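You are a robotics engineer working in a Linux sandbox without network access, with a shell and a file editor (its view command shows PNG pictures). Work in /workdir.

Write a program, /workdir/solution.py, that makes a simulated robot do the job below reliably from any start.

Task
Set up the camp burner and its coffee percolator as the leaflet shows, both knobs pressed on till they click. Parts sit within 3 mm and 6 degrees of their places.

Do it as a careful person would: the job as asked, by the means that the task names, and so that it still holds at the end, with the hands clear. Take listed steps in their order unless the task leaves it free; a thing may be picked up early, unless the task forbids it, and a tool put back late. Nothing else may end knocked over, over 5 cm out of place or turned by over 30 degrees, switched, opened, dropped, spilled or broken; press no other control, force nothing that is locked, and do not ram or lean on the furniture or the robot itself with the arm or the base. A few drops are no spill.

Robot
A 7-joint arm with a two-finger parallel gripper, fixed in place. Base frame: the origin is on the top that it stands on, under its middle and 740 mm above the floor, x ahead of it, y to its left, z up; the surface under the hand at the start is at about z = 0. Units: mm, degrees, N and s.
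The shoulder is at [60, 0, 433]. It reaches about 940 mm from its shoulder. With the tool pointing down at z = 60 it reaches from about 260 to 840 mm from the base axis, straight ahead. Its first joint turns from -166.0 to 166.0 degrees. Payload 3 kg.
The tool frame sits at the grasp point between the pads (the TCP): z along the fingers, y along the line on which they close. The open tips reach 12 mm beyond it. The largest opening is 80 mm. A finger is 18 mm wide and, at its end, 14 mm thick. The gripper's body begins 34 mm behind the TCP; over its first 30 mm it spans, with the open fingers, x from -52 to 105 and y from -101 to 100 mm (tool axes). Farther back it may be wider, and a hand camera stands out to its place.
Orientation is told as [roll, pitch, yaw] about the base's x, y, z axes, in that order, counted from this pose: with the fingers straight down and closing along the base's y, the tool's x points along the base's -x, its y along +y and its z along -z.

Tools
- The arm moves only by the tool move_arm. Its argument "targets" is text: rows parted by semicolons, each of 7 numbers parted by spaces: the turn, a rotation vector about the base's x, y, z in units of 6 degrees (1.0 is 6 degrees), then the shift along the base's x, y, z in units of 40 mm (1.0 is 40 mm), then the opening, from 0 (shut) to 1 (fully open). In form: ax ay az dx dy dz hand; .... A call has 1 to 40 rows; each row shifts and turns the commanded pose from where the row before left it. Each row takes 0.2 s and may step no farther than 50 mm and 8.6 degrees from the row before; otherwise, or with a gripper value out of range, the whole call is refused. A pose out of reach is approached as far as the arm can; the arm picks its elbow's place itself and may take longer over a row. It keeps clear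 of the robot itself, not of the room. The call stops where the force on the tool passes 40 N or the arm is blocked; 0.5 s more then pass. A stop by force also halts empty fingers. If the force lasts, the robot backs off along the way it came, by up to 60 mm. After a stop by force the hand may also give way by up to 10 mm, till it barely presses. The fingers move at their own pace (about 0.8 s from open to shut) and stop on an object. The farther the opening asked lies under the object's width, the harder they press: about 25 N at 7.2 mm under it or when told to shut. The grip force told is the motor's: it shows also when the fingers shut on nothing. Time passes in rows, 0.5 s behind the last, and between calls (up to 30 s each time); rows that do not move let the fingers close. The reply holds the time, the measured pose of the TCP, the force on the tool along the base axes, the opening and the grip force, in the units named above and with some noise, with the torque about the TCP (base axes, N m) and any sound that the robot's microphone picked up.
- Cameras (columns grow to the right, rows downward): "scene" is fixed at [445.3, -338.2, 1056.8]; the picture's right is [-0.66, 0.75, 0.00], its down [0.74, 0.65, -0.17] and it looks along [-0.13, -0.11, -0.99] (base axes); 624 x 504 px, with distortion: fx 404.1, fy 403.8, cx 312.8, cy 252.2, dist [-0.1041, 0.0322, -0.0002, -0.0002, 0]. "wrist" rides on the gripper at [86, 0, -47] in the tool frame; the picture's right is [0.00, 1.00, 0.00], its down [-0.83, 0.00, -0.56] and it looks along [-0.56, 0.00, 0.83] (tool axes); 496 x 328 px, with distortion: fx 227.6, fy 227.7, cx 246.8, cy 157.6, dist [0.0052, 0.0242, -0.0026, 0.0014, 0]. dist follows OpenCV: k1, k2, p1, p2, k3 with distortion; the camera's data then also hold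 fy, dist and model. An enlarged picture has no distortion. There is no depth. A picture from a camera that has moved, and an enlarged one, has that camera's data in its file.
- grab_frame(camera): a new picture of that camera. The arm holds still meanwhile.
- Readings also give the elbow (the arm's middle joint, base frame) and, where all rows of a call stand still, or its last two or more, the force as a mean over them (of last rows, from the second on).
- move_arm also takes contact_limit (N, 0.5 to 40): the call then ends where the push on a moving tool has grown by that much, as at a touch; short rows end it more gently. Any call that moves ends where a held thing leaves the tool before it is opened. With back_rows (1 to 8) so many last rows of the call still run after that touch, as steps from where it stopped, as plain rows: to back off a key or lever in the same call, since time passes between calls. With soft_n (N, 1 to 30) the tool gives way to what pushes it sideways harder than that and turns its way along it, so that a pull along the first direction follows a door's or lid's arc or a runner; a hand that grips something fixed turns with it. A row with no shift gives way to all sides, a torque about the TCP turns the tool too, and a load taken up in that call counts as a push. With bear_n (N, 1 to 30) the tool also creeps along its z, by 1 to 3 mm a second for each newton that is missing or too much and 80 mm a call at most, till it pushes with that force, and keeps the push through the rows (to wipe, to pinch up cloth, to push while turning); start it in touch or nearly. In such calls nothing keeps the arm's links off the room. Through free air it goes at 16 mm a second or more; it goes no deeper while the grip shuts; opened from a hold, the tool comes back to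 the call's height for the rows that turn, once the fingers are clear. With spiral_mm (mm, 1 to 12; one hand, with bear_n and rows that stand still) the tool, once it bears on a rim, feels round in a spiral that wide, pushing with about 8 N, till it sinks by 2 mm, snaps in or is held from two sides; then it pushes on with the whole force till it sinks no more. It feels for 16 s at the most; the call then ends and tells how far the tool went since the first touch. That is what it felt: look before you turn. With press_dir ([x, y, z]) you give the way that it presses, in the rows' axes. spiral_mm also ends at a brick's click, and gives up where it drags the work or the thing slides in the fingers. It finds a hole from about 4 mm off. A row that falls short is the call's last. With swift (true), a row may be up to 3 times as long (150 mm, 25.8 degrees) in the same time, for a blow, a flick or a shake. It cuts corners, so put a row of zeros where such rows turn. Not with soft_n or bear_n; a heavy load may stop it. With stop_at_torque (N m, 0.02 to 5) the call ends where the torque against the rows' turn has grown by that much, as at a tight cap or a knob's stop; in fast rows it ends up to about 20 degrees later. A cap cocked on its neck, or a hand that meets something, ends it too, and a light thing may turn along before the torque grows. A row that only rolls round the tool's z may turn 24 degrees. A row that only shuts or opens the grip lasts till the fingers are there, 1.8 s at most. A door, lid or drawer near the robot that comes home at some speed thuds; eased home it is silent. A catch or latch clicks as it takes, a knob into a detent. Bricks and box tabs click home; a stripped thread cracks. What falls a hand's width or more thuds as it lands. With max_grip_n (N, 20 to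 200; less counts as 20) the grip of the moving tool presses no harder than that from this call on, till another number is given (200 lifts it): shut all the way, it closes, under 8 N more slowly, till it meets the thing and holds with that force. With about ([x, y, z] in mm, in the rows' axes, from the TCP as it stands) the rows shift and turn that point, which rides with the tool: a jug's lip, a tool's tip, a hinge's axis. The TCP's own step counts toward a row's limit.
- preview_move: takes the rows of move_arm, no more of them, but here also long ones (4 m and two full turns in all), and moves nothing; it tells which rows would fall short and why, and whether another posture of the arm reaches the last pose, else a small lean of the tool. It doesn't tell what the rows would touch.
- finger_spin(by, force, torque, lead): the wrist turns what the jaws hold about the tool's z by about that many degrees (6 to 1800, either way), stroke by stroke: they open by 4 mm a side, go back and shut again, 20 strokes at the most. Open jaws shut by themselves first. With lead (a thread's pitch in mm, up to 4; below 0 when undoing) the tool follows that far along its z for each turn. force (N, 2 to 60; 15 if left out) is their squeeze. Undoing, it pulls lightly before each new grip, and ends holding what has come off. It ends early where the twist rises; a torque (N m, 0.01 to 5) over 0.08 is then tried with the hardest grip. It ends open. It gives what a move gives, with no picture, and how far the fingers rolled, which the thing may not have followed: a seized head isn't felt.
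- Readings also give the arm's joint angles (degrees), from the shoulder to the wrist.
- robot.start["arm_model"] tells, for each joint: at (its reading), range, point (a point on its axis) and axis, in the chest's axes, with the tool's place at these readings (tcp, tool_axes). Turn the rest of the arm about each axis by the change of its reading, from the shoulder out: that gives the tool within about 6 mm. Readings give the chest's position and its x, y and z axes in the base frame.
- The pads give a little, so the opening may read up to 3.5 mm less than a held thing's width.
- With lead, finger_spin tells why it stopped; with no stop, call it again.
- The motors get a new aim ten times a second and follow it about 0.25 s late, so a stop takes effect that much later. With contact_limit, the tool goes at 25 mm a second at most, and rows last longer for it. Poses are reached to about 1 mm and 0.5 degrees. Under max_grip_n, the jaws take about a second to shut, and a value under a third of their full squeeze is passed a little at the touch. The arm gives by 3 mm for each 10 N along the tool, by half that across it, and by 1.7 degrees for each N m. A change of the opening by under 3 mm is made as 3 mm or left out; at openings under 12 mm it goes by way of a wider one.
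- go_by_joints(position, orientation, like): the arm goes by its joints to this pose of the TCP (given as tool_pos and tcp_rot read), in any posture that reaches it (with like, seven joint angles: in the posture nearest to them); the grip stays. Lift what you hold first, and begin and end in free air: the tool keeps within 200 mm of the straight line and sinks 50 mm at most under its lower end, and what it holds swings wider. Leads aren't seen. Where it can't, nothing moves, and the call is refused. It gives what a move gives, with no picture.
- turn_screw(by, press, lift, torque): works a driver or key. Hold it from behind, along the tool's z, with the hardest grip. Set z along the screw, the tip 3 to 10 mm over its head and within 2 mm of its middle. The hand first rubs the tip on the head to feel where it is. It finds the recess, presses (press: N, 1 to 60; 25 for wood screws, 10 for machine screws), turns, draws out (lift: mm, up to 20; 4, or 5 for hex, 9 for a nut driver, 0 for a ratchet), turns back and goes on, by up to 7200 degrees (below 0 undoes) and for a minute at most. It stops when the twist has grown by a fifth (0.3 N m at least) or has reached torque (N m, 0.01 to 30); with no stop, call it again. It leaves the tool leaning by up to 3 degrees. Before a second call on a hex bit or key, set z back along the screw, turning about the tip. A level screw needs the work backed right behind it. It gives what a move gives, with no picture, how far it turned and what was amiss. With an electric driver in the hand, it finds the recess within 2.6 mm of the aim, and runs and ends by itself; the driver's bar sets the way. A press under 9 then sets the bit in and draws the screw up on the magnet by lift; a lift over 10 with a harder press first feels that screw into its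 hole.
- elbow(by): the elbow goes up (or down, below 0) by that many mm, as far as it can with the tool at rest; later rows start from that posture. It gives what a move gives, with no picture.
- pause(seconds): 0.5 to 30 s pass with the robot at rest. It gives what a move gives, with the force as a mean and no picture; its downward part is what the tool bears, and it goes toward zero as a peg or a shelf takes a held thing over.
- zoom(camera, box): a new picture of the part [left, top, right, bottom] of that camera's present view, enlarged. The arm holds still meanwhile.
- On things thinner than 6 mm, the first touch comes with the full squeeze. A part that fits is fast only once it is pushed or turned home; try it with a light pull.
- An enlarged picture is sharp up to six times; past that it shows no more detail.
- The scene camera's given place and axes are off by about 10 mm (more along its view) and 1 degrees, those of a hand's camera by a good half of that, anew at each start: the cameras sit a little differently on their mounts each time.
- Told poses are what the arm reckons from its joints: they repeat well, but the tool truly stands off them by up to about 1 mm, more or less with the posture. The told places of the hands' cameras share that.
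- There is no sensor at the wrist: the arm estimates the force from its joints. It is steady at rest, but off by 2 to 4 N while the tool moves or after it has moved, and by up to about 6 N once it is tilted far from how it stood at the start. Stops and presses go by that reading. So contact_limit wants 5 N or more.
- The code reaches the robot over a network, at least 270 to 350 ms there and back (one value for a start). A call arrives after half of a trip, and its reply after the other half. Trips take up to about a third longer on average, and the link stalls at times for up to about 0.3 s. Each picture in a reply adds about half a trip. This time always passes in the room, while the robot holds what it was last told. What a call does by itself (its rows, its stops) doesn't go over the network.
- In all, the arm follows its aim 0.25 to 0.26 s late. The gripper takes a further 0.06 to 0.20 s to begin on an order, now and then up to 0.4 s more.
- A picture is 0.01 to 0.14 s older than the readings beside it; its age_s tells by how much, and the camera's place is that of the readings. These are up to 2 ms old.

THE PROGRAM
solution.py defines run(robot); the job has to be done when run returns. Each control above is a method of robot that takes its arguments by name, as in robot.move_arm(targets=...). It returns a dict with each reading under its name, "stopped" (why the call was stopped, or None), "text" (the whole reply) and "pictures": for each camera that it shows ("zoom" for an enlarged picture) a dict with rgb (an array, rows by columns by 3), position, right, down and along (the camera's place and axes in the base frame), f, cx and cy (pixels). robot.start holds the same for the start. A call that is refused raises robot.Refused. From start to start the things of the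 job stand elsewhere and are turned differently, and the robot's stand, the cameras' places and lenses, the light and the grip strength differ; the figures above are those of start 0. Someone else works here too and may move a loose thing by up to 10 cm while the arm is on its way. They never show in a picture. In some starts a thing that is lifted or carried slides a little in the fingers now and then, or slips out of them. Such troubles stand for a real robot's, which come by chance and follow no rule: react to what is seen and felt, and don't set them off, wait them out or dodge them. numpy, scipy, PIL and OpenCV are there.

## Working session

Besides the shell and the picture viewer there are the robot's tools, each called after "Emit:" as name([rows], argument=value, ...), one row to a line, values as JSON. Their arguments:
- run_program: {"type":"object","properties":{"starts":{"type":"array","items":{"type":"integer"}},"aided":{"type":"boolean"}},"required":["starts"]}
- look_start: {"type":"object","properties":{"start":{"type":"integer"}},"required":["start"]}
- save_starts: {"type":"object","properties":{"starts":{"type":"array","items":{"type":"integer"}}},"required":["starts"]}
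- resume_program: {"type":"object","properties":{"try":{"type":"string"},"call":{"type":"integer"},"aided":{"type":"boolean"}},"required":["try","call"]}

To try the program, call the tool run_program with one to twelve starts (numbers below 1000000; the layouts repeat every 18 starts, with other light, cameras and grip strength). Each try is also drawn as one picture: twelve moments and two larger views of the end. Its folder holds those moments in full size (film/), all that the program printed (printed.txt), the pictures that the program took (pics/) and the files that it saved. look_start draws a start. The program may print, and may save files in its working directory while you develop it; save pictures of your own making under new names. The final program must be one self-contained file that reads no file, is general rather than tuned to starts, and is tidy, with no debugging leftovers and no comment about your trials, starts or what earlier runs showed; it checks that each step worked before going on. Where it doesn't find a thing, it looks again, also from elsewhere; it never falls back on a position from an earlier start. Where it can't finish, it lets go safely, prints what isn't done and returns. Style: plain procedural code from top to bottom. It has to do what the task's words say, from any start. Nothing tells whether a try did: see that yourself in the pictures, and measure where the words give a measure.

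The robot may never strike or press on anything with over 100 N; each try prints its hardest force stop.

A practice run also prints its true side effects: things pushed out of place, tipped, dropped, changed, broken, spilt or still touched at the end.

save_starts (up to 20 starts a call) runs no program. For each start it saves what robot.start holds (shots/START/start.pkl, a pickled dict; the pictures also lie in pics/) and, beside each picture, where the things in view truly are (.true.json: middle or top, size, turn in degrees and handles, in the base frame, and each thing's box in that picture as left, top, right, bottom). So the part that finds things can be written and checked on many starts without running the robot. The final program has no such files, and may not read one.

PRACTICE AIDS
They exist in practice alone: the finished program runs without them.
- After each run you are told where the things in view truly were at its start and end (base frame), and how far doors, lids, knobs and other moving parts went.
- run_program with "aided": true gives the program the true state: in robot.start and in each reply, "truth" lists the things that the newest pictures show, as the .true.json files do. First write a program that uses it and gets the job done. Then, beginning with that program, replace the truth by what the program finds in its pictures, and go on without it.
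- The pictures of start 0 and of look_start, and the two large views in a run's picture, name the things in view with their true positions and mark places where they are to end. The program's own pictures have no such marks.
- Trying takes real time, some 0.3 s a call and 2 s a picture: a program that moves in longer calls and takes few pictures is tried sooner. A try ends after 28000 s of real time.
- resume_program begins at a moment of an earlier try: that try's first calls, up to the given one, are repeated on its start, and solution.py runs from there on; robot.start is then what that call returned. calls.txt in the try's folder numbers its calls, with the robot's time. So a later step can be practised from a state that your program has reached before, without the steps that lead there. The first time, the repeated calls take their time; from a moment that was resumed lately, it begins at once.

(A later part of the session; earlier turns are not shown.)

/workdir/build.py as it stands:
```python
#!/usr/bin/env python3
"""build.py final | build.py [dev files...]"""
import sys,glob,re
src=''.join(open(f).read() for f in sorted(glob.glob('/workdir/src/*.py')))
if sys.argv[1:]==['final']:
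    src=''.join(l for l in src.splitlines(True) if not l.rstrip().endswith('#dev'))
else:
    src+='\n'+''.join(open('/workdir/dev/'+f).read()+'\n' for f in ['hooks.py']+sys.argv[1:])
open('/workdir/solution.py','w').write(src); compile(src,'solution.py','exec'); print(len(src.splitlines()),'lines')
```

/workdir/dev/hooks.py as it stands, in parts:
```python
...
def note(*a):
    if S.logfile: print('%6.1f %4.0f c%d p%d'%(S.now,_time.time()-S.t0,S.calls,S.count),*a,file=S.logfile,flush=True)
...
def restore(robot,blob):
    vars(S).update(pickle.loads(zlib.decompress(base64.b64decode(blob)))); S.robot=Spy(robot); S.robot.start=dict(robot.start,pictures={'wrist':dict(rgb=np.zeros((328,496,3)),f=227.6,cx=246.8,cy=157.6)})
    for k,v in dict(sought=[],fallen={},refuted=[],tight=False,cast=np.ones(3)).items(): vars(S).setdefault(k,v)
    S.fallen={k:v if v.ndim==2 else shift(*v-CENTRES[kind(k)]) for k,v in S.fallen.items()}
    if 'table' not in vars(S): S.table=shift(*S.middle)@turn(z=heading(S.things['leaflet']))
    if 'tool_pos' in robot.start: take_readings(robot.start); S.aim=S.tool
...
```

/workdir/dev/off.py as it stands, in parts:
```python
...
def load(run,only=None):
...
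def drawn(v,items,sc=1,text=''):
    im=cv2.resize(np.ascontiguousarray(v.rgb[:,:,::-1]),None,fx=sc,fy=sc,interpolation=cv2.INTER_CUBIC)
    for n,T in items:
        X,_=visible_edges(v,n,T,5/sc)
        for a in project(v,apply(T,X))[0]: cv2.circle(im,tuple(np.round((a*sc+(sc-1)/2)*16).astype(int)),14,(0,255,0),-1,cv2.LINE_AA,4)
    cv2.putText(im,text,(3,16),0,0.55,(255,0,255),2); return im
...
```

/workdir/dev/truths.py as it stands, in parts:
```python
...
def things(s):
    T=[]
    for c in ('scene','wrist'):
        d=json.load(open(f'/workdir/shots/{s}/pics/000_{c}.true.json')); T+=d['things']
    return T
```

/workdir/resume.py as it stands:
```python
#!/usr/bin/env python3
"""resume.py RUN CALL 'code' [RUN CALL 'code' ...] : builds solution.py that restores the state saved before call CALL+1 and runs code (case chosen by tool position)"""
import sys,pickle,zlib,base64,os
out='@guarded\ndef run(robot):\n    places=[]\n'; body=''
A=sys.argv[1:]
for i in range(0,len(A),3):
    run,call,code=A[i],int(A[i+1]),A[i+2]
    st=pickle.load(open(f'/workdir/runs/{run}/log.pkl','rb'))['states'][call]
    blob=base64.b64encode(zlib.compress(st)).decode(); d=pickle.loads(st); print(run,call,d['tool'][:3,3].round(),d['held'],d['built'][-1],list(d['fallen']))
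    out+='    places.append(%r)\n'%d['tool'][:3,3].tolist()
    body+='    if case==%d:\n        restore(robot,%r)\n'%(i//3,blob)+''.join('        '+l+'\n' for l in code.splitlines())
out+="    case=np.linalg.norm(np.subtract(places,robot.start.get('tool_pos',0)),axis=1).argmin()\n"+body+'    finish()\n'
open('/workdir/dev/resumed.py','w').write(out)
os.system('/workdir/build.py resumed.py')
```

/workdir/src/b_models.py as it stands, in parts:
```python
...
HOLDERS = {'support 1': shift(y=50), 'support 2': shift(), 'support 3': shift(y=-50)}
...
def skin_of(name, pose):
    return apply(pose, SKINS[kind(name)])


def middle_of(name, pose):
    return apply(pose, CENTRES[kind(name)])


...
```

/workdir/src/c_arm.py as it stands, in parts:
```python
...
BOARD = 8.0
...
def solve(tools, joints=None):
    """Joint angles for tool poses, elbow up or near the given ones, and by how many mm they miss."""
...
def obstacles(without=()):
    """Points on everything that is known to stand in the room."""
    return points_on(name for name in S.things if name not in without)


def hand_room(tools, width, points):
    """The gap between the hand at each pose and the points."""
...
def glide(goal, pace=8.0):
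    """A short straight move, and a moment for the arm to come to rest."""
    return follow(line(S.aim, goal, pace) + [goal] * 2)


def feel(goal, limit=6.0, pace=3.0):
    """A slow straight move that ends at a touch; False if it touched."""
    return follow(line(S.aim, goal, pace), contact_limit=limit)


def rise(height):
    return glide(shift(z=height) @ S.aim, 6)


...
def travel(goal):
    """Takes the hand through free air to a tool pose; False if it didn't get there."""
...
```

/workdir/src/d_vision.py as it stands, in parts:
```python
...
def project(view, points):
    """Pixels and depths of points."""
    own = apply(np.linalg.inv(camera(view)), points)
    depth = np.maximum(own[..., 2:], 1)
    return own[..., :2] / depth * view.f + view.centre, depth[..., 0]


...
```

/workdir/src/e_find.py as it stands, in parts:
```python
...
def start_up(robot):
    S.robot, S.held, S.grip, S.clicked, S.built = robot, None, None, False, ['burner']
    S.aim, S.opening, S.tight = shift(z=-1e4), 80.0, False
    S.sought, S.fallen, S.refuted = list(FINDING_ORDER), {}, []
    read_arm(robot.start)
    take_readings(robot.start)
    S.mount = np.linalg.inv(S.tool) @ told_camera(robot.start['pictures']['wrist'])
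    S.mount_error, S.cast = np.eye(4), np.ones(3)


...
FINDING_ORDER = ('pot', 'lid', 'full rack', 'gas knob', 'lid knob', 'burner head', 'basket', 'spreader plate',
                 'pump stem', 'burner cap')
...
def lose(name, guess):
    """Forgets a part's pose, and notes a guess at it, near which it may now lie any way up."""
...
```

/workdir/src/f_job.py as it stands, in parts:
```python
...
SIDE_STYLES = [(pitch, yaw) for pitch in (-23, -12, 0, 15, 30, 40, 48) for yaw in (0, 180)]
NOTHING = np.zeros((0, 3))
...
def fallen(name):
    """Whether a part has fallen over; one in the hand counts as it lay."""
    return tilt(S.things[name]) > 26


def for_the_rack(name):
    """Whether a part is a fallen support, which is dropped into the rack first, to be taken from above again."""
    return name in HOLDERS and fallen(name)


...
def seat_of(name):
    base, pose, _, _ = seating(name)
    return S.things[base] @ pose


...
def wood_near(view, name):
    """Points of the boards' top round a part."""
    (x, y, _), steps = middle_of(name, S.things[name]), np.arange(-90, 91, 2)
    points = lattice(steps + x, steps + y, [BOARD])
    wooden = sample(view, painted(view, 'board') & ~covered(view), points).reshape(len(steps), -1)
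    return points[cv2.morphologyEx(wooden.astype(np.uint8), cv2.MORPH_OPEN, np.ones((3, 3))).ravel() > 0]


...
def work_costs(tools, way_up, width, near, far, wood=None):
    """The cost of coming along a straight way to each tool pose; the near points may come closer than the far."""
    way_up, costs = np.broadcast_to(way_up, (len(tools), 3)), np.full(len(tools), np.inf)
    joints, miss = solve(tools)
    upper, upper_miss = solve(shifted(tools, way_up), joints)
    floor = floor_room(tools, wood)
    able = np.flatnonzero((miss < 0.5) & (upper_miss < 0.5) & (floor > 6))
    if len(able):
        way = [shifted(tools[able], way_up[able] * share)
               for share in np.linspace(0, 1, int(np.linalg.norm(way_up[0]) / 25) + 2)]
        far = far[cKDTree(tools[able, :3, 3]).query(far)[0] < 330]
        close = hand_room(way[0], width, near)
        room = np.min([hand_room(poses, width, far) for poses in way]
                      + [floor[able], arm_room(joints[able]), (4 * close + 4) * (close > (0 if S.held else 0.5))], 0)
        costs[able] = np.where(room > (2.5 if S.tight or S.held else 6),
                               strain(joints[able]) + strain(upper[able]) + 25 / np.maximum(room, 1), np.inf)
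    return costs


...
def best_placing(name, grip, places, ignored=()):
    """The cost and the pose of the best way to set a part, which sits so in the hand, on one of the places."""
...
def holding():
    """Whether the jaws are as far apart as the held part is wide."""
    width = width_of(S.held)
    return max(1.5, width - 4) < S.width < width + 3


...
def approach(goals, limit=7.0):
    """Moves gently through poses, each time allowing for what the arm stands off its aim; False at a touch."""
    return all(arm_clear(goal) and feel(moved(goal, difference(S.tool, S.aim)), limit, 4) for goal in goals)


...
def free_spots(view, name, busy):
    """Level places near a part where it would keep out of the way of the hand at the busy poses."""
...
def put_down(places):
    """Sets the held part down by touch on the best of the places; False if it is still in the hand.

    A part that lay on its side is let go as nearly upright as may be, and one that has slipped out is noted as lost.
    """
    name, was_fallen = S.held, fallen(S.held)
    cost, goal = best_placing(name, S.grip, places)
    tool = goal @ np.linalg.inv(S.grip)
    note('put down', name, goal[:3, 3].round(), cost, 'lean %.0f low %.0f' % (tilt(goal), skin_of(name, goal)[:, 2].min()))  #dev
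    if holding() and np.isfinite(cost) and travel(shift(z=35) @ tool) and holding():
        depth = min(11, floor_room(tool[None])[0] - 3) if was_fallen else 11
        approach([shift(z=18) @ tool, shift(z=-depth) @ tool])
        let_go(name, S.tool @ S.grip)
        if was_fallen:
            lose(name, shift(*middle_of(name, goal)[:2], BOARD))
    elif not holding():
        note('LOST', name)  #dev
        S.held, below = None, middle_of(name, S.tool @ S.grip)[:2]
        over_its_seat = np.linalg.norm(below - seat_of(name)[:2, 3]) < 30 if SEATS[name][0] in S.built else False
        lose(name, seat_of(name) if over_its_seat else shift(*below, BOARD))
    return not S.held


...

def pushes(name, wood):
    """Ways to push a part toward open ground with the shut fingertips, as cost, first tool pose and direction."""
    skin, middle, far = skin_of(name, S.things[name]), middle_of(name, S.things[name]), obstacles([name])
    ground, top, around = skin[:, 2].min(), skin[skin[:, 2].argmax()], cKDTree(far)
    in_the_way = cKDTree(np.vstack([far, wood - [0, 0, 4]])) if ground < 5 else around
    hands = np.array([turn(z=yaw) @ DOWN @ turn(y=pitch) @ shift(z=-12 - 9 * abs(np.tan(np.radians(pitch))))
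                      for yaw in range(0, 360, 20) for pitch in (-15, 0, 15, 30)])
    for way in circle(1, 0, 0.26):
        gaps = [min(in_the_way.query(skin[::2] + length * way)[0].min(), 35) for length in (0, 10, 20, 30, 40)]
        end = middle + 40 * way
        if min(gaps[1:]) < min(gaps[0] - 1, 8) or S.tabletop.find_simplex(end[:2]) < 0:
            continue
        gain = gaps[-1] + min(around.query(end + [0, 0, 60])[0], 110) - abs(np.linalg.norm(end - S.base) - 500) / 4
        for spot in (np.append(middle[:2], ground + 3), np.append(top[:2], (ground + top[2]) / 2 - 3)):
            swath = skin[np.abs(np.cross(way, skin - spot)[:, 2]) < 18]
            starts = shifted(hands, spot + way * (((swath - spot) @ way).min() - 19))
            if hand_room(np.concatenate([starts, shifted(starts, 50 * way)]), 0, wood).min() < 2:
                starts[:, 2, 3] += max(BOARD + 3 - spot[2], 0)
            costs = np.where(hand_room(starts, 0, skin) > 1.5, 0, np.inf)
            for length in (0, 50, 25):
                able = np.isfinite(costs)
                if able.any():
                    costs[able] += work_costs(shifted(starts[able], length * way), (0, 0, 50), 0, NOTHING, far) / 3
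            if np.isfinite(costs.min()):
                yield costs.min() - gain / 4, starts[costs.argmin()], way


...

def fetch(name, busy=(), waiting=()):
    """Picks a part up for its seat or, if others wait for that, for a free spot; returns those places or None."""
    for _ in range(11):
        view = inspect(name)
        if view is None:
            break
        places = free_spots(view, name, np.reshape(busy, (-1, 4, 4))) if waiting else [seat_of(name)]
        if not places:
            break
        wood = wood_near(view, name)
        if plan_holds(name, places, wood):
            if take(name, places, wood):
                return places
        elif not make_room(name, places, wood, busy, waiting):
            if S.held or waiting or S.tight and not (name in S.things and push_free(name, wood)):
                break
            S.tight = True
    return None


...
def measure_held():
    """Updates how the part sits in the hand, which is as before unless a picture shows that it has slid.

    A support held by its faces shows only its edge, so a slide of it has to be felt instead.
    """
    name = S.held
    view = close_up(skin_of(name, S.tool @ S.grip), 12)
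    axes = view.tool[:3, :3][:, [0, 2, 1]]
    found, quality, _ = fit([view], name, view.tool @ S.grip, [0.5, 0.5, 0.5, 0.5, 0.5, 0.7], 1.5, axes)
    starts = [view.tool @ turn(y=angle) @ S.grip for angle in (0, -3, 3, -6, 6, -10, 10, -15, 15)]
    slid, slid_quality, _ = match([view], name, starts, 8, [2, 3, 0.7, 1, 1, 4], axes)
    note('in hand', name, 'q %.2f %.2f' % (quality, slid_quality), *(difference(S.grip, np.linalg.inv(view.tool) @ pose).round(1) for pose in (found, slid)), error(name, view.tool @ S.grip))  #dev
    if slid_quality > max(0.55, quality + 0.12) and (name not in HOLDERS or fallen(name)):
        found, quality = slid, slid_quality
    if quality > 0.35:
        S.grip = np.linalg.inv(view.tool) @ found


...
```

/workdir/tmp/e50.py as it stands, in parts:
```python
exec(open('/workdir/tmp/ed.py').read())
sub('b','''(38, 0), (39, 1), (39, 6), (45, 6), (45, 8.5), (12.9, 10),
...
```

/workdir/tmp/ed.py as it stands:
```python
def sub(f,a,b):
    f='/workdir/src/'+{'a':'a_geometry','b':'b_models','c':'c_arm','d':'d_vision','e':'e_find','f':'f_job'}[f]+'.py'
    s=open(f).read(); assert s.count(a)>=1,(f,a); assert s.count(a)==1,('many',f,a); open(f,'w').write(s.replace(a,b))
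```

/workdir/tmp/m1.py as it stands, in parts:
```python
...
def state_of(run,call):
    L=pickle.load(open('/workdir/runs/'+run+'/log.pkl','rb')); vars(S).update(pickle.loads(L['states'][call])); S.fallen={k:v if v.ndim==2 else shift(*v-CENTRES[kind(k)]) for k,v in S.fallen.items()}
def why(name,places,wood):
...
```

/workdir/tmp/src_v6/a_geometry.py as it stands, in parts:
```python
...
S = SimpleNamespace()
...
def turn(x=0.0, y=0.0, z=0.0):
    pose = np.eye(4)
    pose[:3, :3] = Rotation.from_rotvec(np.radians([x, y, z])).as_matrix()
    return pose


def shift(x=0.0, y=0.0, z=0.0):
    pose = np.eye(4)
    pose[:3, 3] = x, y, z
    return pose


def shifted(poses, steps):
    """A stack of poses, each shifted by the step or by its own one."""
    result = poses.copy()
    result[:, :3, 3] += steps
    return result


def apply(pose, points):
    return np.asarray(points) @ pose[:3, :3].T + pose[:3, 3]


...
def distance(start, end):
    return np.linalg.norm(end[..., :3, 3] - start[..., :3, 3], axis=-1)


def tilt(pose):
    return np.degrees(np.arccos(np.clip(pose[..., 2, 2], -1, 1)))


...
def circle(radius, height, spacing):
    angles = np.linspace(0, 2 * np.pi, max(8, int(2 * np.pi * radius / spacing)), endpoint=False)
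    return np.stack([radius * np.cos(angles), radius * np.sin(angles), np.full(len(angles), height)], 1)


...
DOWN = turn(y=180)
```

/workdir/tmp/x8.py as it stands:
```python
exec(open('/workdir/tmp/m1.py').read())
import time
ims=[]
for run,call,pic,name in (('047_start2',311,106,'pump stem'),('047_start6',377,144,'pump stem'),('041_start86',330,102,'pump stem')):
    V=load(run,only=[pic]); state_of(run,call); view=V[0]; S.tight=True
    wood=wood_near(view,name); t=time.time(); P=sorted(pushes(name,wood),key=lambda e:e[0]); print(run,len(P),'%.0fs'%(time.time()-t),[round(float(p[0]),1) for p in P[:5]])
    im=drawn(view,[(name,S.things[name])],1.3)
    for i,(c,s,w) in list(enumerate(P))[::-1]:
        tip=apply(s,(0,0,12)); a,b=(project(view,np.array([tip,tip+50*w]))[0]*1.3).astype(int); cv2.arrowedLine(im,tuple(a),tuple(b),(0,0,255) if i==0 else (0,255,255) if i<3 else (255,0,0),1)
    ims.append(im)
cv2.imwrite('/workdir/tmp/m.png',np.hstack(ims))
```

```bash
cd /workdir; cp -r src tmp/src_v7; cat > tmp/e51.py <<'E'
exec(open('/workdir/tmp/ed.py').read())
s=open('/workdir/src/f_job.py').read()
a,b=s.index('def pushes(name, wood):'),s.index('def fetch(name')
new='''def is_low(skin):
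    return np.ptp(skin[:, 2]) < 20


def push_starts(skin, middle, way, wood):
    """Stacks of tool poses with the shut fingertips behind a part or, to drag a low one, just over its top."""
    ground, top = skin[:, 2].min(), skin[skin[:, 2].argmax()]
    hands = np.array([turn(z=yaw) @ DOWN @ turn(y=pitch) @ shift(z=-12 - 9 * abs(np.tan(np.radians(pitch))))
                      for yaw in range(0, 360, 20) for pitch in ((0, 8) if is_low(skin) else (-15, 0, 15, 30))])
    if is_low(skin):
        face = skin[skin[:, 2] > top[2] - 2].mean(0)
        for ahead in (0, 10):
            starts = shifted(hands, np.append(face[:2], top[2] + 2) + ahead * way)
            yield starts[hand_room(starts, 0, wood) > 1]
        return
    for spot in (np.append(middle[:2], ground + 3), np.append(top[:2], (ground + top[2]) / 2 - 3)):
        swath = skin[np.abs(np.cross(way, skin - spot)[:, 2]) < 18]
        starts = shifted(hands, spot + way * (((swath - spot) @ way).min() - 19))
        if hand_room(np.concatenate([starts, shifted(starts, 50 * way)]), 0, wood).min() < 2:
            starts[:, 2, 3] += max(BOARD + 3 - spot[2], 0)
        yield starts[hand_room(starts, 0, skin) > 1.5]


def pushes(name, wood):
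    """Ways to move a part toward open ground with the shut fingertips, as cost, first tool pose and direction."""
    skin, middle, far = skin_of(name, S.things[name]), middle_of(name, S.things[name]), obstacles([name])
    around = cKDTree(far)
    in_the_way = cKDTree(np.vstack([far, wood - [0, 0, 4]])) if skin[:, 2].min() < 5 else around
    for way in circle(1, 0, 0.26):
        gaps = [min(in_the_way.query(skin[::2] + length * way)[0].min(), 35) for length in (0, 10, 20, 30, 40)]
        end = middle + 40 * way
        if min(gaps[1:]) < min(gaps[0] - 1, 8) or S.tabletop.find_simplex(end[:2]) < 0:
            continue
        gain = gaps[-1] + min(around.query(end + [0, 0, 60])[0], 110) - abs(np.linalg.norm(end - S.base) - 500) / 4
        for starts in push_starts(skin, middle, way, wood):
            costs = sum((9.0 * (distance(starts, tried) < 7) for tried in S.pushed), np.zeros(len(starts)))
            for length in (0, 50, 25):
                able = np.isfinite(costs)
                if able.any():
                    costs[able] += work_costs(shifted(starts[able], length * way), (0, 0, 50), 0, NOTHING, far) / 3
            if np.isfinite(costs).any():
                yield costs.min() - gain / 4, starts[costs.argmin()], way


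def push_free(name, wood):
    """Pushes or drags a part that can't be held where it lies; False if there is no way to."""
    S.opening, low = 0.0, is_low(skin_of(name, S.things[name]))
    for _, start, way in sorted(pushes(name, wood), key=lambda entry: entry[0])[:3]:
        note('PUSH', name, way.round(1), start[:3, 3].round(), low)  #dev
        if travel(shift(z=50) @ start):
            S.pushed.append(start)
            touched = not approach([shift(z=20) @ start, shift(z=-8 * low) @ start], 6)
            if low and touched and distance(S.tool, start) < 6:
                glide(shift(z=-2) @ S.aim)
                feel(shift(*40 * way) @ S.aim, 14)
            elif not touched:
                feel(shift(*50 * way) @ start)
                glide(shift(*-8 * way) @ S.aim, 3)
            rise(60)
            lose(name, shift(*40 * way) @ S.things[name])
            return True
    return False


'''
open('/workdir/src/f_job.py','w').write(s[:a]+new+s[b:])
sub('e',"S.sought, S.fallen, S.refuted = list(FINDING_ORDER), {}, []","S.sought, S.fallen, S.refuted, S.pushed = list(FINDING_ORDER), {}, [], []")
sub('f','''    joints, miss = solve(tools)
    upper, upper_miss = solve(shifted(tools, way_up), joints)
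''','''    upper, upper_miss = solve(shifted(tools, way_up))
    joints, miss = solve(tools, upper)
''')
sub('f','''    if slid_quality > max(0.55, quality + 0.12) and (name not in HOLDERS or fallen(name)):
''','''    if slid_quality > max(0.55, quality + (0.02 if for_the_rack(name) else 0.12 if name not in HOLDERS else 1)):
''')
sub('f','''    cost, goal = best_placing(name, S.grip, places)
    tool = goal @ np.linalg.inv(S.grip)
    note('put down\'''','''    cost, goal = best_placing(name, S.grip, places)
    if np.isinf(cost):
        goal = shift(z=4) @ S.things[name]
    tool = goal @ np.linalg.inv(S.grip)
    note('put down\'''')
sub('f',"if holding() and np.isfinite(cost) and travel(shift(z=35) @ tool) and holding():","if holding() and travel(shift(z=35) @ tool) and holding():")
sub('f','''"""Sets the held part down by touch on the best of the places; False if it is still in the hand.''','''"""Sets the held part down by touch on the best of the places, or where it lay; False if it is still in the hand.''')
E
python3 tmp/e51.py; sed -i "s/refuted=\[\],tight/refuted=[],pushed=[],tight/" dev/hooks.py; ./build.py; cat dev/off.py | head -40; for r in 3 5 7 11 9; do grep -n -E "PUSH|RESULT|located" runs/054_start$r/log.txt | tail -n +1 | cut -c1-100 | grep -A1 -m6 -E "support|gas" | tail -4; done
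```

```text
2035 lines
import os; os.environ['OMP_NUM_THREADS']=os.environ['OPENBLAS_NUM_THREADS']='1'
import glob,json,pickle,sys
sys.path.insert(0,'/workdir')
from mont import mont
exec(''.join(open(f).read() for f in sorted(glob.glob('/workdir/src/*.py')))+open('/workdir/dev/hooks.py').read())
cv2.setNumThreads(1)
def boot(s):
    st=pickle.load(open(f'/workdir/shots/{s%18}/start.pkl','rb')); start_up(SimpleNamespace(start=st))
def load(run,only=None):
    run=run if '/' in run else '/workdir/runs/'+run
    boot(int(run.split('start')[-1])); L=pickle.load(open(run+'/log.pkl','rb')); S.truth=L['truth']; S.mount_error=L['mount_error']; S.final=L['things']
    files=[f for f in sorted(glob.glob(run+'/pics/*.png'),key=lambda f:int(os.path.basename(f).split('_')[0])) if not os.path.basename(f).startswith('000')]; V=[]
    for f,r in zip(files,L['records']):
        if only is not None and r["number"] not in only: continue
        p=json.load(open(f[:-3]+'json')); p['rgb']=cv2.imread(f)[:,:,::-1]; S.mount=r['mount']; S.width=r['width']; S.held=r['held']; S.grip=r['grip']; S.count=r['number']
        v=make_view(p); v.on_hand=r['camera']=='wrist'; v.rec=r; v.wide=not f.endswith('zoom.png'); V.append(v)
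    S.held=None; return V
def drawn(v,items,sc=1,text=''):
    im=cv2.resize(np.ascontiguousarray(v.rgb[:,:,::-1]),None,fx=sc,fy=sc,interpolation=cv2.INTER_CUBIC)
    for n,T in items:
        X,_=visible_edges(v,n,T,5/sc)
        for a in project(v,apply(T,X))[0]: cv2.circle(im,tuple(np.round((a*sc+(sc-1)/2)*16).astype(int)),14,(0,255,0),-1,cv2.LINE_AA,4)
    cv2.putText(im,text,(3,16),0,0.55,(255,0,255),2); return im
SURVEYS=sorted(glob.glob('/workdir/runs/01[23]_start*'),key=lambda r:int(r.split('start')[-1]))
327:1317.6 2976 c441 p151 PUSH support 3 [1.  0.3 0. ] [ 182. -570.   26.]
341:1424.8 3459 c463 p158 located support 3 0.83 [ 204. -539.    9.] err [ 0.5 -0.6  0.6] tilt 90/90
346:1467.1 3529 c470 p162 PUSH support 3 [1.  0.3 0. ] [ 182. -570.   26.]
360:1583.0 4101 c492 p169 located support 3 0.89 [ 204. -538.    7.] err [ 0.6 -0.7  0.5] tilt 90/90
257:1090.6 2358 c359 p122 PUSH support 1 [1.  0.3 0. ] [ 182. -593.   23.]
271:1209.5 2851 c381 p129 located support 1 0.53 [ 223. -567.   15.] err [ 2.3  0.4 -1.7] tilt 89/90
276:1251.7 2921 c388 p133 PUSH support 1 [1.  0.3 0. ] [ 182. -593.   23.]
290:1378.8 3405 c410 p140 located support 1 0.59 [ 227. -580.    7.] err [ 2.4 -0.3  0. ] tilt 90/90
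235: 957.5 2263 c318 p108 located support 1 0.79 [539. -57.   8.] err [-0.1 -0.2  0.6] tilt 90/90 ya
242:1007.5 2342 c328 p114 PUSH support 1 [ 0.9 -0.5  0. ] [507. -31.  26.]
256:1114.3 2706 c350 p121 located support 1 0.67 [538. -57.   6.] err [-0.3 -0.1  0.5] tilt 90/90 ya
261:1156.7 2772 c357 p125 PUSH support 1 [ 0.9 -0.5  0. ] [515. -17.  26.]
229: 816.7 1769 c313 p96 located support 2 0.00 [ 397. -613.    6.] err [158.2  49.5 -37.3] tilt 63/
234: 863.5 1900 c322 p99 located support 2 0.00 [ 400. -662.    6.] err [122.8 -33.5 -40.3] tilt 69/
239: 912.1 2035 c331 p102 located support 2 0.28 [ 363. -659.   33.] err [127.1 -26.7 -15.6] tilt 83
251:1024.1 2438 c346 p109 located support 2 0.25 [ 380. -667.    6.] err [124.7 -36.7 -27.6] tilt 73
61: 159.1  284 c68 p31 located gas knob 0.71 [ 258. -522.   14.] err [ -7.5 277.8  -7.4] tilt 180/0 
70: 208.5  391 c82 p39 RESULT gas knob False
```

```bash
cd /workdir; python3 - <<'E'
exec(open('/workdir/tmp/ed.py').read())
sub('f','''    if slid_quality > max(0.55, quality + (0.02 if for_the_rack(name) else 0.12 if name not in HOLDERS else 1)):
''','''    lead = 0.02 if for_the_rack(name) else np.inf if name in HOLDERS else 0.12
    if slid_quality > max(0.55, quality + lead):
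''')
E
cat > tmp/x10.py <<'E'
exec(open('/workdir/tmp/m1.py').read())
import time
ims=[]
for run,call,pic,name in (('054_start3',470,162,'support 3'),('054_start5',359,122,'support 1'),('054_start7',357,125,'support 1'),('054_start11',488,161,'support 3'),('054_start9',82,39,'gas knob'),('054_start2',653,212,'support 3')):
    view=[v for v in load(run,only=range(pic-3,pic+1)) if v.wide][-1]; state_of(run,call); S.tight=True; S.pushed=[]
    wood=wood_near(view,name); t=time.time(); P=sorted(pushes(name,wood),key=lambda e:e[0]); print(run,len(P),'%.0fs'%(time.time()-t),[round(float(p[0]),1) for p in P[:5]])
    im=drawn(view,[(name,S.things[name])],1.3)
    for i,(c,s,w) in list(enumerate(P))[::-1]:
        tip=apply(s,(0,0,12)); a,b=(project(view,np.array([tip,tip+50*w]))[0]*1.3).astype(int); cv2.arrowedLine(im,tuple(a),tuple(b),(0,0,255) if i==0 else (0,255,255) if i<3 else (255,0,0),1)
    ims.append(im)
cv2.imwrite('/workdir/tmp/m.png',np.vstack([np.hstack(ims[:3]),np.hstack(ims[3:])]))
E
python3 tmp/x10.py
```

```text
054_start3 8 1s [-12.9, -12.6, -11.9, -11.9, -11.6]
054_start5 13 1s [-6.0, -5.9, -5.2, -5.0, -4.8]
054_start7 6 1s [-20.1, -20.1, -15.7, -15.7, -11.2]
054_start11 0 0s []
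054_start9 16 2s [-15.9, -15.8, -14.3, -13.8, -13.4]
054_start2 8 1s [-19.8, -19.6, -18.9, -18.6, -18.6]
```

View /workdir/tmp/m.png

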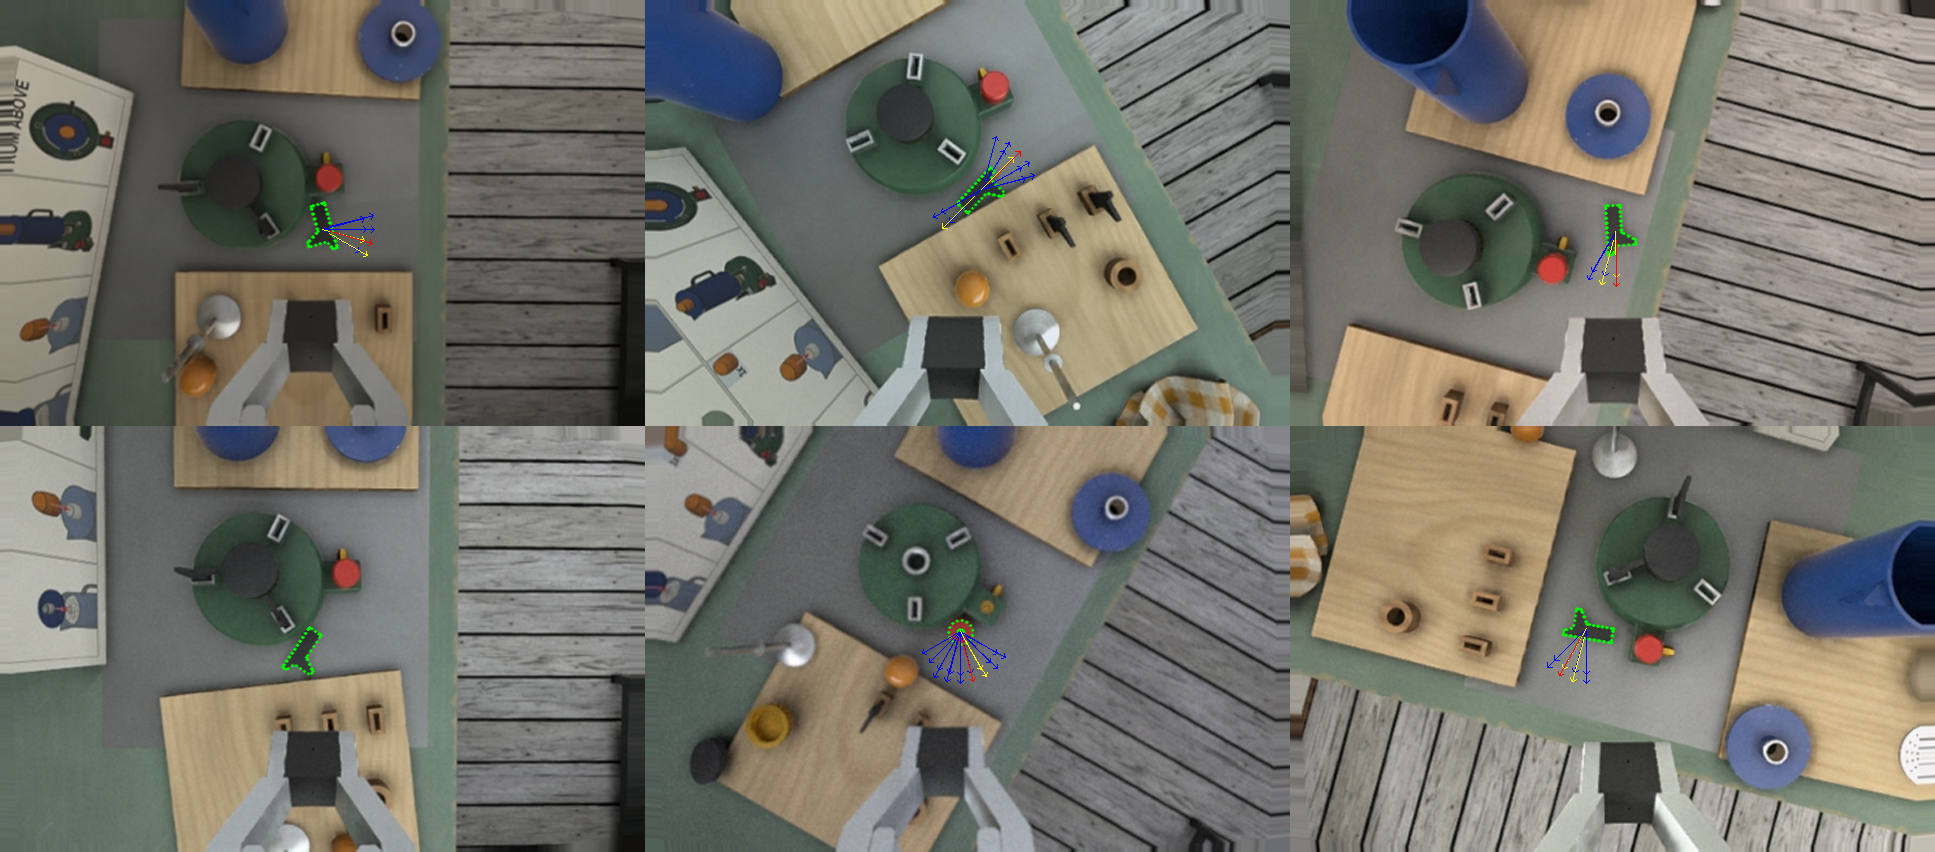

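```bash
cd /workdir; python3 - <<'E'
exec(open('/workdir/tmp/ed.py').read())
sub('f','''    hands = np.array([turn(z=yaw) @ DOWN @ turn(y=pitch) @ shift(z=-12 - 9 * abs(np.tan(np.radians(pitch))))
                      for yaw in range(0, 360, 20) for pitch in ((0, 8) if is_low(skin) else (-15, 0, 15, 30))])
''','''    hands = np.array([turn(z=yaw) @ DOWN @ turn(y=pitch) @ shift(x=9 * np.sign(pitch), z=-12)
                      for yaw in range(0, 360, 20) for pitch in (-15, 0, 15, 30)])
''')
sub('f','''            costs = sum((9.0 * (distance(starts, tried) < 7) for tried in S.pushed), np.zeros(len(starts)))
''','''            costs = (180 - tilt(starts)) / 60 + sum(9 * (distance(starts, tried) < 7) for tried in S.pushed)
''')
E
python3 tmp/x10.py; sed -i "s/S.tight=True$/S.tight=True; S.pushed=[]/" tmp/x8.py; python3 tmp/x8.py; cat > tmp/x11.py <<'E'
exec(open('/workdir/tmp/m1.py').read())
run,call,pic,name='054_start11',488,161,'support 3'
view=[v for v in load(run,only=range(pic-3,pic+1)) if v.wide][-1]; state_of(run,call); S.tight=True; S.pushed=[]
wood=wood_near(view,name); skin, middle, far = skin_of(name, S.things[name]), middle_of(name, S.things[name]), obstacles([name])
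way=np.array([.87,.5,0]); print(np.ptp(skin[:,2]))
for st in push_starts(skin,middle,way,wood):
    print(len(st),[np.isfinite(work_costs(shifted(st,l*way),(0,0,50),0,NOTHING,far)).sum() for l in (0,25,50)] if len(st) else 0)
E
python3 tmp/x11.py
```

```text
054_start3 8 1s [-12.6, -11.9, -11.5, -11.5, -10.9]
054_start5 13 2s [-6.5, -5.9, -5.2, -5.0, -4.8]
054_start7 6 1s [-19.9, -19.9, -15.4, -15.1, -9.7]
054_start11 4 1s [-8.9, -7.7, -7.5, -6.8]
054_start9 16 3s [-15.8, -15.8, -14.7, -14.7, -13.8]
054_start2 8 1s [-19.8, -19.6, -18.9, -18.6, -18.6]
047_start2 6 2s [-15.7, -13.5, -11.4, -9.4, -6.7]
047_start6 13 5s [-7.4, -7.3, -5.5, -4.8, -3.8]
041_start86 18 3s [-28.8, -28.4, -27.6, -25.9, -25.6]
4.672916955321263
72 [np.int64(1), np.int64(6), np.int64(20)]
72 [np.int64(1), np.int64(16), np.int64(21)]
```

```bash
cd /workdir; python3 resume.py 054_start9 69 "note('RESULT',install('gas knob'))" 054_start3 464 "note('RESULT',install('support 3'))" 054_start11 482 "note('RESULT',install('support 3'))" 054_start5 353 "note('RESULT',install('support 1'))"  054_start7 351 "note('RESULT',install('support 1'))" 054_start1 600 "note('RESULT',install('support 3'))" 054_start2 745 "note('RESULT',install('support 3'))"
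```

```text
2070 lines
054_start9 69 [ 284. -530.  205.] None burner []
054_start3 464 [ 225. -524.  201.] None support 2 []
054_start11 482 [ 208. -550.  198.] None support 2 []
054_start5 353 [ 223. -576.  199.] None burner cap []
054_start7 351 [557. -48. 215.] None burner cap []
054_start1 600 [329.  66. 201.] None support 2 []
054_start2 745 [ 212. -206.  200.] None support 2 []
```

Emit:
resume_program(try="054_start9", call=69, aided=true)

```text
start 9: the program ran to its end; ended at 536 s after 144 calls; force stops 1, the hardest at 46 N; side effects: none; picture: runs/055_start9/film.png
truly, at the start (base frame, mm): camp burner middle [199.0, -480.0, 24.0], turned 88.0 degrees; burner head middle [123.0, -719.0, 21.0], turned 3.0 degrees; burner cap middle [75.0, -800.0, 13.0], turned -27.0 degrees; pot support middle [320.0, -650.0, 35.0], turned 90.0 degrees; pot support middle [270.0, -650.0, 35.0], turned 90.0 degrees; pot support middle [220.0, -650.0, 35.0], turned 90.0 degrees; coffee pot middle [150.0, -293.0, 68.0], turned 120.0 degrees; pump stem middle [94.0, -633.0, 68.0], turned -150.0 degrees; coffee basket middle [215.0, -156.0, 27.0], turned 90.0 degrees; spreader plate middle [311.0, -143.0, 14.0], turned -101.0 degrees; pot lid middle [341.0, -315.0, 19.0], turned 141.0 degrees; gas knob middle [266.0, -799.0, 16.0], turned 69.0 degrees; lid knob middle [221.0, -595.0, 21.0], turned -24.0 degrees; coffee pot board middle [220.0, -248.0, 4.0], turned 90.0 degrees; burner board middle [220.0, -707.0, 12.0], turned 90.0 degrees; percolator leaflet middle [-119.0, -488.0, 133.0], turned 87.0 degrees
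truly, at the end (base frame, mm): camp burner middle [199.0, -480.0, 24.0], turned 88.0 degrees; burner head middle [123.0, -719.0, 21.0], turned 3.0 degrees; burner cap middle [75.0, -800.0, 13.0], turned -27.0 degrees; pot support middle [320.0, -650.0, 35.0], turned 90.0 degrees; pot support middle [270.0, -650.0, 35.0], turned 90.0 degrees; pot support middle [220.0, -650.0, 35.0], turned 90.0 degrees; coffee pot middle [150.0, -293.0, 68.0], turned 120.0 degrees; pump stem middle [94.0, -633.0, 68.0], turned -150.0 degrees; coffee basket middle [215.0, -156.0, 27.0], turned 90.0 degrees; spreader plate middle [311.0, -143.0, 14.0], turned -101.0 degrees; pot lid middle [341.0, -315.0, 19.0], turned 141.0 degrees; gas knob middle [271.0, -482.0, 34.0], turned -151.0 degrees; lid knob middle [221.0, -595.0, 21.0], turned -24.0 degrees; burner board middle [220.0, -707.0, 12.0], turned 90.0 degrees; coffee pot board middle [220.0, -248.0, 4.0], turned 90.0 degrees; percolator leaflet middle [-119.0, -488.0, 133.0], turned 87.0 degrees
```

Emit:
resume_program(try="054_start3", call=464, aided=true)

```text
start 3: the program ran to its end; ended at 3088 s after 410 calls; force stops 0; side effects: none; picture: runs/056_start3/film.png
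truly, at the start (base frame, mm): camp burner middle [142.0, -489.0, 24.0], turned 95.0 degrees; burner head middle [269.0, -722.0, 23.0], turned 90.0 degrees; burner cap middle [139.0, -809.0, 16.0], turned 72.0 degrees; pot support middle [278.0, -645.0, 35.0], turned 90.0 degrees; pot support middle [228.0, -645.0, 35.0], turned 90.0 degrees; pot support middle [178.0, -645.0, 35.0], turned 90.0 degrees; coffee pot middle [116.0, -297.0, 68.0], turned 118.0 degrees; pump stem middle [93.0, -638.0, 68.0], turned 90.0 degrees; coffee basket middle [187.0, -163.0, 27.0], turned 88.0 degrees; spreader plate middle [283.0, -199.0, 14.0], turned 88.0 degrees; pot lid middle [292.0, -329.0, 19.0], turned 124.0 degrees; gas knob middle [228.0, -806.0, 16.0], turned 59.0 degrees; lid knob middle [73.0, -701.0, 21.0], turned 134.0 degrees; percolator leaflet middle [-139.0, -576.0, 133.0], turned 80.0 degrees; coffee pot board middle [188.0, -255.0, 4.0], turned 88.0 degrees; burner board middle [178.0, -703.0, 12.0], turned 90.0 degrees
truly, at the end (base frame, mm): camp burner middle [142.0, -489.0, 24.0], turned 95.0 degrees; burner head middle [125.0, -491.0, 48.0], turned -18.0 degrees; burner cap middle [125.0, -491.0, 63.0], turned 114.0 degrees; pot support middle [272.0, -508.0, 2.0], turned 48.0 degrees; pot support middle [149.0, -527.0, 61.0], turned -55.0 degrees; pot support middle [82.0, -495.0, 61.0], turned -175.0 degrees; coffee pot middle [116.0, -297.0, 68.0], turned 118.0 degrees; pump stem middle [93.0, -638.0, 68.0], turned 90.0 degrees; coffee basket middle [187.0, -163.0, 27.0], turned 88.0 degrees; spreader plate middle [283.0, -199.0, 14.0], turned 88.0 degrees; pot lid middle [292.0, -329.0, 19.0], turned 124.0 degrees; gas knob middle [214.0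, -483.0, 34.0], turned -26.0 degrees; burner board middle [178.0, -703.0, 12.0], turned 90.0 degrees; coffee pot board middle [188.0, -255.0, 4.0], turned 88.0 degrees; percolator leaflet middle [-139.0, -576.0, 133.0], turned 80.0 degrees
```

```bash
cd /workdir; for r in 055_start9 056_start3; do echo == $r; ./lg $r | grep -v -E "^\S+ c\S+ p\S+ (look|target|LOSE)" | cut -c1-130 | head -40; done
```

```text
== 055_start9
203 c82 p39 PUSH gas knob [.7 -.7 0] [266. -528. 31.] True
265 c102 p44 located gas knob .72 [286. -550. 14.] err [1.1 .3 .5] tilt 180/180
286 c109 p48 hold gas knob cost 18.0 (-12, 180, 20) of 54 lean 103
332 c118 p49 put down gas knob [245. -317. 43.] 15.25658118584168 lean 103 low 26
384 c138 p54 located gas knob .55 [239. -314. 20.] err [.5 .9 .5] tilt 90/90
405 c149 p60 hold gas knob cost 11.8 (30, 180, 0) of 2 lean 40
425 c158 p61 put down gas knob [278. -203. 52.] 7.920002238702956 lean 41 low 43
476 c179 p66 located gas knob .61 [281. -207. 14.] err [-.1 -.2 .8] tilt 0/0
531 c209 p74 < move_arm [271.0, -481.3, 54.2] [.0, 1.9, 1.1] .0 heard: snap row 5: the force on the tool passed its limit at 46 N 
535 c212 p75 RESULT True
== 056_start3
1479 c477 p166 PUSH support 3 [1. -.3 0] [215. -538. 21.] True
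1585 c499 p173 located support 3 .84 [241. -549. 7.] err [.5 -.3 .7] tilt 90/90 yaw -0
1622 c506 p177 hold support 3 cost 21.2 (15, 0, 0) of 6 lean 90
1644 c516 p178 put down support 3 [263. -479. 2.] 18.873210617738476 lean 90 low 0
1745 c538 p185 located support 3 .86 [272. -506. 6.] err [.8 -.1 .8] tilt 90/90 yaw -1
1788 c548 p191 hold support 3 cost 20.7 (15, 0, 0) of 12 lean 90
1812 c558 p192 put down support 3 [268. -438. 2.] 18.874522597679796 lean 90 low 0
1908 c579 p199 located support 3 .84 [278. -465. 6.] err [.1 .2 .8] tilt 90/90 yaw 0
1953 c589 p205 hold support 3 cost 21.5 (15, 0, 0) of 12 lean 90
1978 c599 p206 put down support 3 [284. -456. 2.] 18.87470347540353 lean 90 low 0
2075 c621 p213 located support 3 .88 [283. -484. 7.] err [.3 .2 .6] tilt 90/90 yaw 0
2115 c631 p219 hold support 3 cost 22.0 (15, 0, 0) of 13 lean 90
2139 c641 p220 put down support 3 [278. -489. 2.] 18.87003274115488 lean 90 low 0
2234 c662 p227 located support 3 .84 [284. -517. 6.] err [.1 -.2 .9] tilt 90/90 yaw -0
2276 c672 p233 hold support 3 cost 20.5 (15, 0, 0) of 13 lean 90
2299 c682 p234 put down support 3 [272. -448. 2.] 18.869438466907972 lean 90 low 0
2396 c703 p241 located support 3 .83 [277. -476. 11.] err [0 .3 .5] tilt 90/90 yaw -1
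2436 c713 p247 hold support 3 cost 21.6 (15, 0, 0) of 12 lean 90
2460 c723 p248 put down support 3 [268. -481. 2.] 18.86928132135423 lean 90 low 0
2560 c744 p255 located support 3 .83 [272. -509. 6.] err [.2 0 .5] tilt 90/90 yaw -0
2606 c754 p261 hold support 3 cost 20.6 (15, 0, 0) of 11 lean 90
2630 c764 p262 put down support 3 [267. -443. 2.] 18.894199697347617 lean 90 low 0
2729 c786 p269 located support 3 .79 [283. -466. 6.] err [.7 -.4 .9] tilt 90/90 yaw -1
2774 c797 p275 hold support 3 cost 20.6 (15, 0, 0) of 12 lean 90
2798 c807 p276 put down support 3 [271. -478. 2.] 18.87788426199588 lean 90 low 0
2894 c828 p283 located support 3 .82 [282. -504. 7.] err [.1 .2 .2] tilt 90/90 yaw -0
2936 c838 p289 hold support 3 cost 21.1 (0, 0, 0) of 15 lean 90
2960 c848 p290 put down support 3 [257. -484. 2.] 18.887682240088143 lean 90 low 0
3055 c869 p297 located support 3 .80 [272. -508. 7.] err [.1 -.3 .4] tilt 90/90 yaw -1
3086 c873 p299 RESULT False
```

```bash
cd /workdir; cat > tmp/x12.py <<'E'
exec(open('/workdir/tmp/m1.py').read())
name='support 3'; ims=[]
for run,call,pic in (('056_start3',548,191),('056_start3',589,205),('056_start3',672,233)):
    view=[v for v in load(run,only=range(pic-6,pic+1)) if v.wide][-1]; state_of(run,call)
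    wood=wood_near(view,name); SIDE_STYLES=[(p,y) for p in (40,48) for y in (0,180)]; print(run,call,S.tight,len(wood)); why(name,[seat_of(name)],wood)
    spots=free_spots(view,name,np.zeros((0,4,4))); im=drawn(view,[(name,S.things[name])],1.3)
    for s in spots: cv2.circle(im,tuple((project(view,s[:3,3])[0]*1.3).astype(int)),4,(0,0,255) if s[2,3] else (255,0,0),-1)
    ims.append(im)
cv2.imwrite('/workdir/tmp/m.png',np.hstack(ims))
E
python3 tmp/x12.py
```

```text
056_start3 548 True 355
(40, 0) raise 11.0 span 5.5 cost 2.7 miss 0 floor 9 arm 143 {'support 3': 1.4} place inf lean 4 low 15
(40, 180) raise 11.0 span 5.5 cost inf miss 111 floor 17 arm -57 {'burner': 0.0, 'gas knob': 0.0, 'burner head': 4.6, 'burner cap': 0.0, 'support 3': 3.0} place inf lean 4 low 15
(48, 0) raise 11.0 span 5.5 cost inf miss 0 floor -1 arm 145 {'support 3': 3.0} place inf lean 4 low 15
(48, 180) raise 11.0 span 5.5 cost inf miss 182 floor 7 arm -52 {'burner': 0.0, 'pot': 0.0, 'gas knob': 0.0, 'burner head': 0.0, 'burner cap': 0.0, 'support 3': 3.0} place inf lean 4 low 15
056_start3 589 True 531
(40, 0) raise 11.0 span 5.5 cost 1.6 miss 0 floor 17 arm 158 {'support 3': 3.0} place inf lean 4 low 15
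(40, 180) raise 11.0 span 5.5 cost inf miss 144 floor 9 arm -55 {'burner': 0.0, 'pot': 0.8, 'gas knob': 0.0, 'support 3': 3.0} place inf lean 4 low 15
(48, 0) raise 11.0 span 5.5 cost 3.4 miss 0 floor 7 arm 146 {'support 3': 1.8} place inf lean 4 low 15
(48, 180) raise 12.0 span 3.5 cost inf miss 215 floor 0 arm -55 {'burner': 0.0, 'pot': 0.0, 'gas knob': 0.0, 'support 3': 3.0} place inf lean 4 low 15
056_start3 672 True 632
(40, 0) raise 11.0 span 5.5 cost 2.7 miss 0 floor 9 arm 139 {'support 3': 3.0} place inf lean 4 low 15
(40, 180) raise 11.0 span 5.5 cost inf miss 111 floor 17 arm -55 {'burner': 0.0, 'gas knob': 0.0, 'support 3': 3.0} place inf lean 4 low 15
(48, 0) raise 11.0 span 5.5 cost inf miss 0 floor -0 arm 142 {'support 3': 3.0} place inf lean 4 low 15
(48, 180) raise 11.0 span 5.5 cost inf miss 190 floor 8 arm -57 {'burner': 0.0, 'pot': 2.8, 'gas knob': 0.0, 'support 3': 3.0} place inf lean 4 low 15
```

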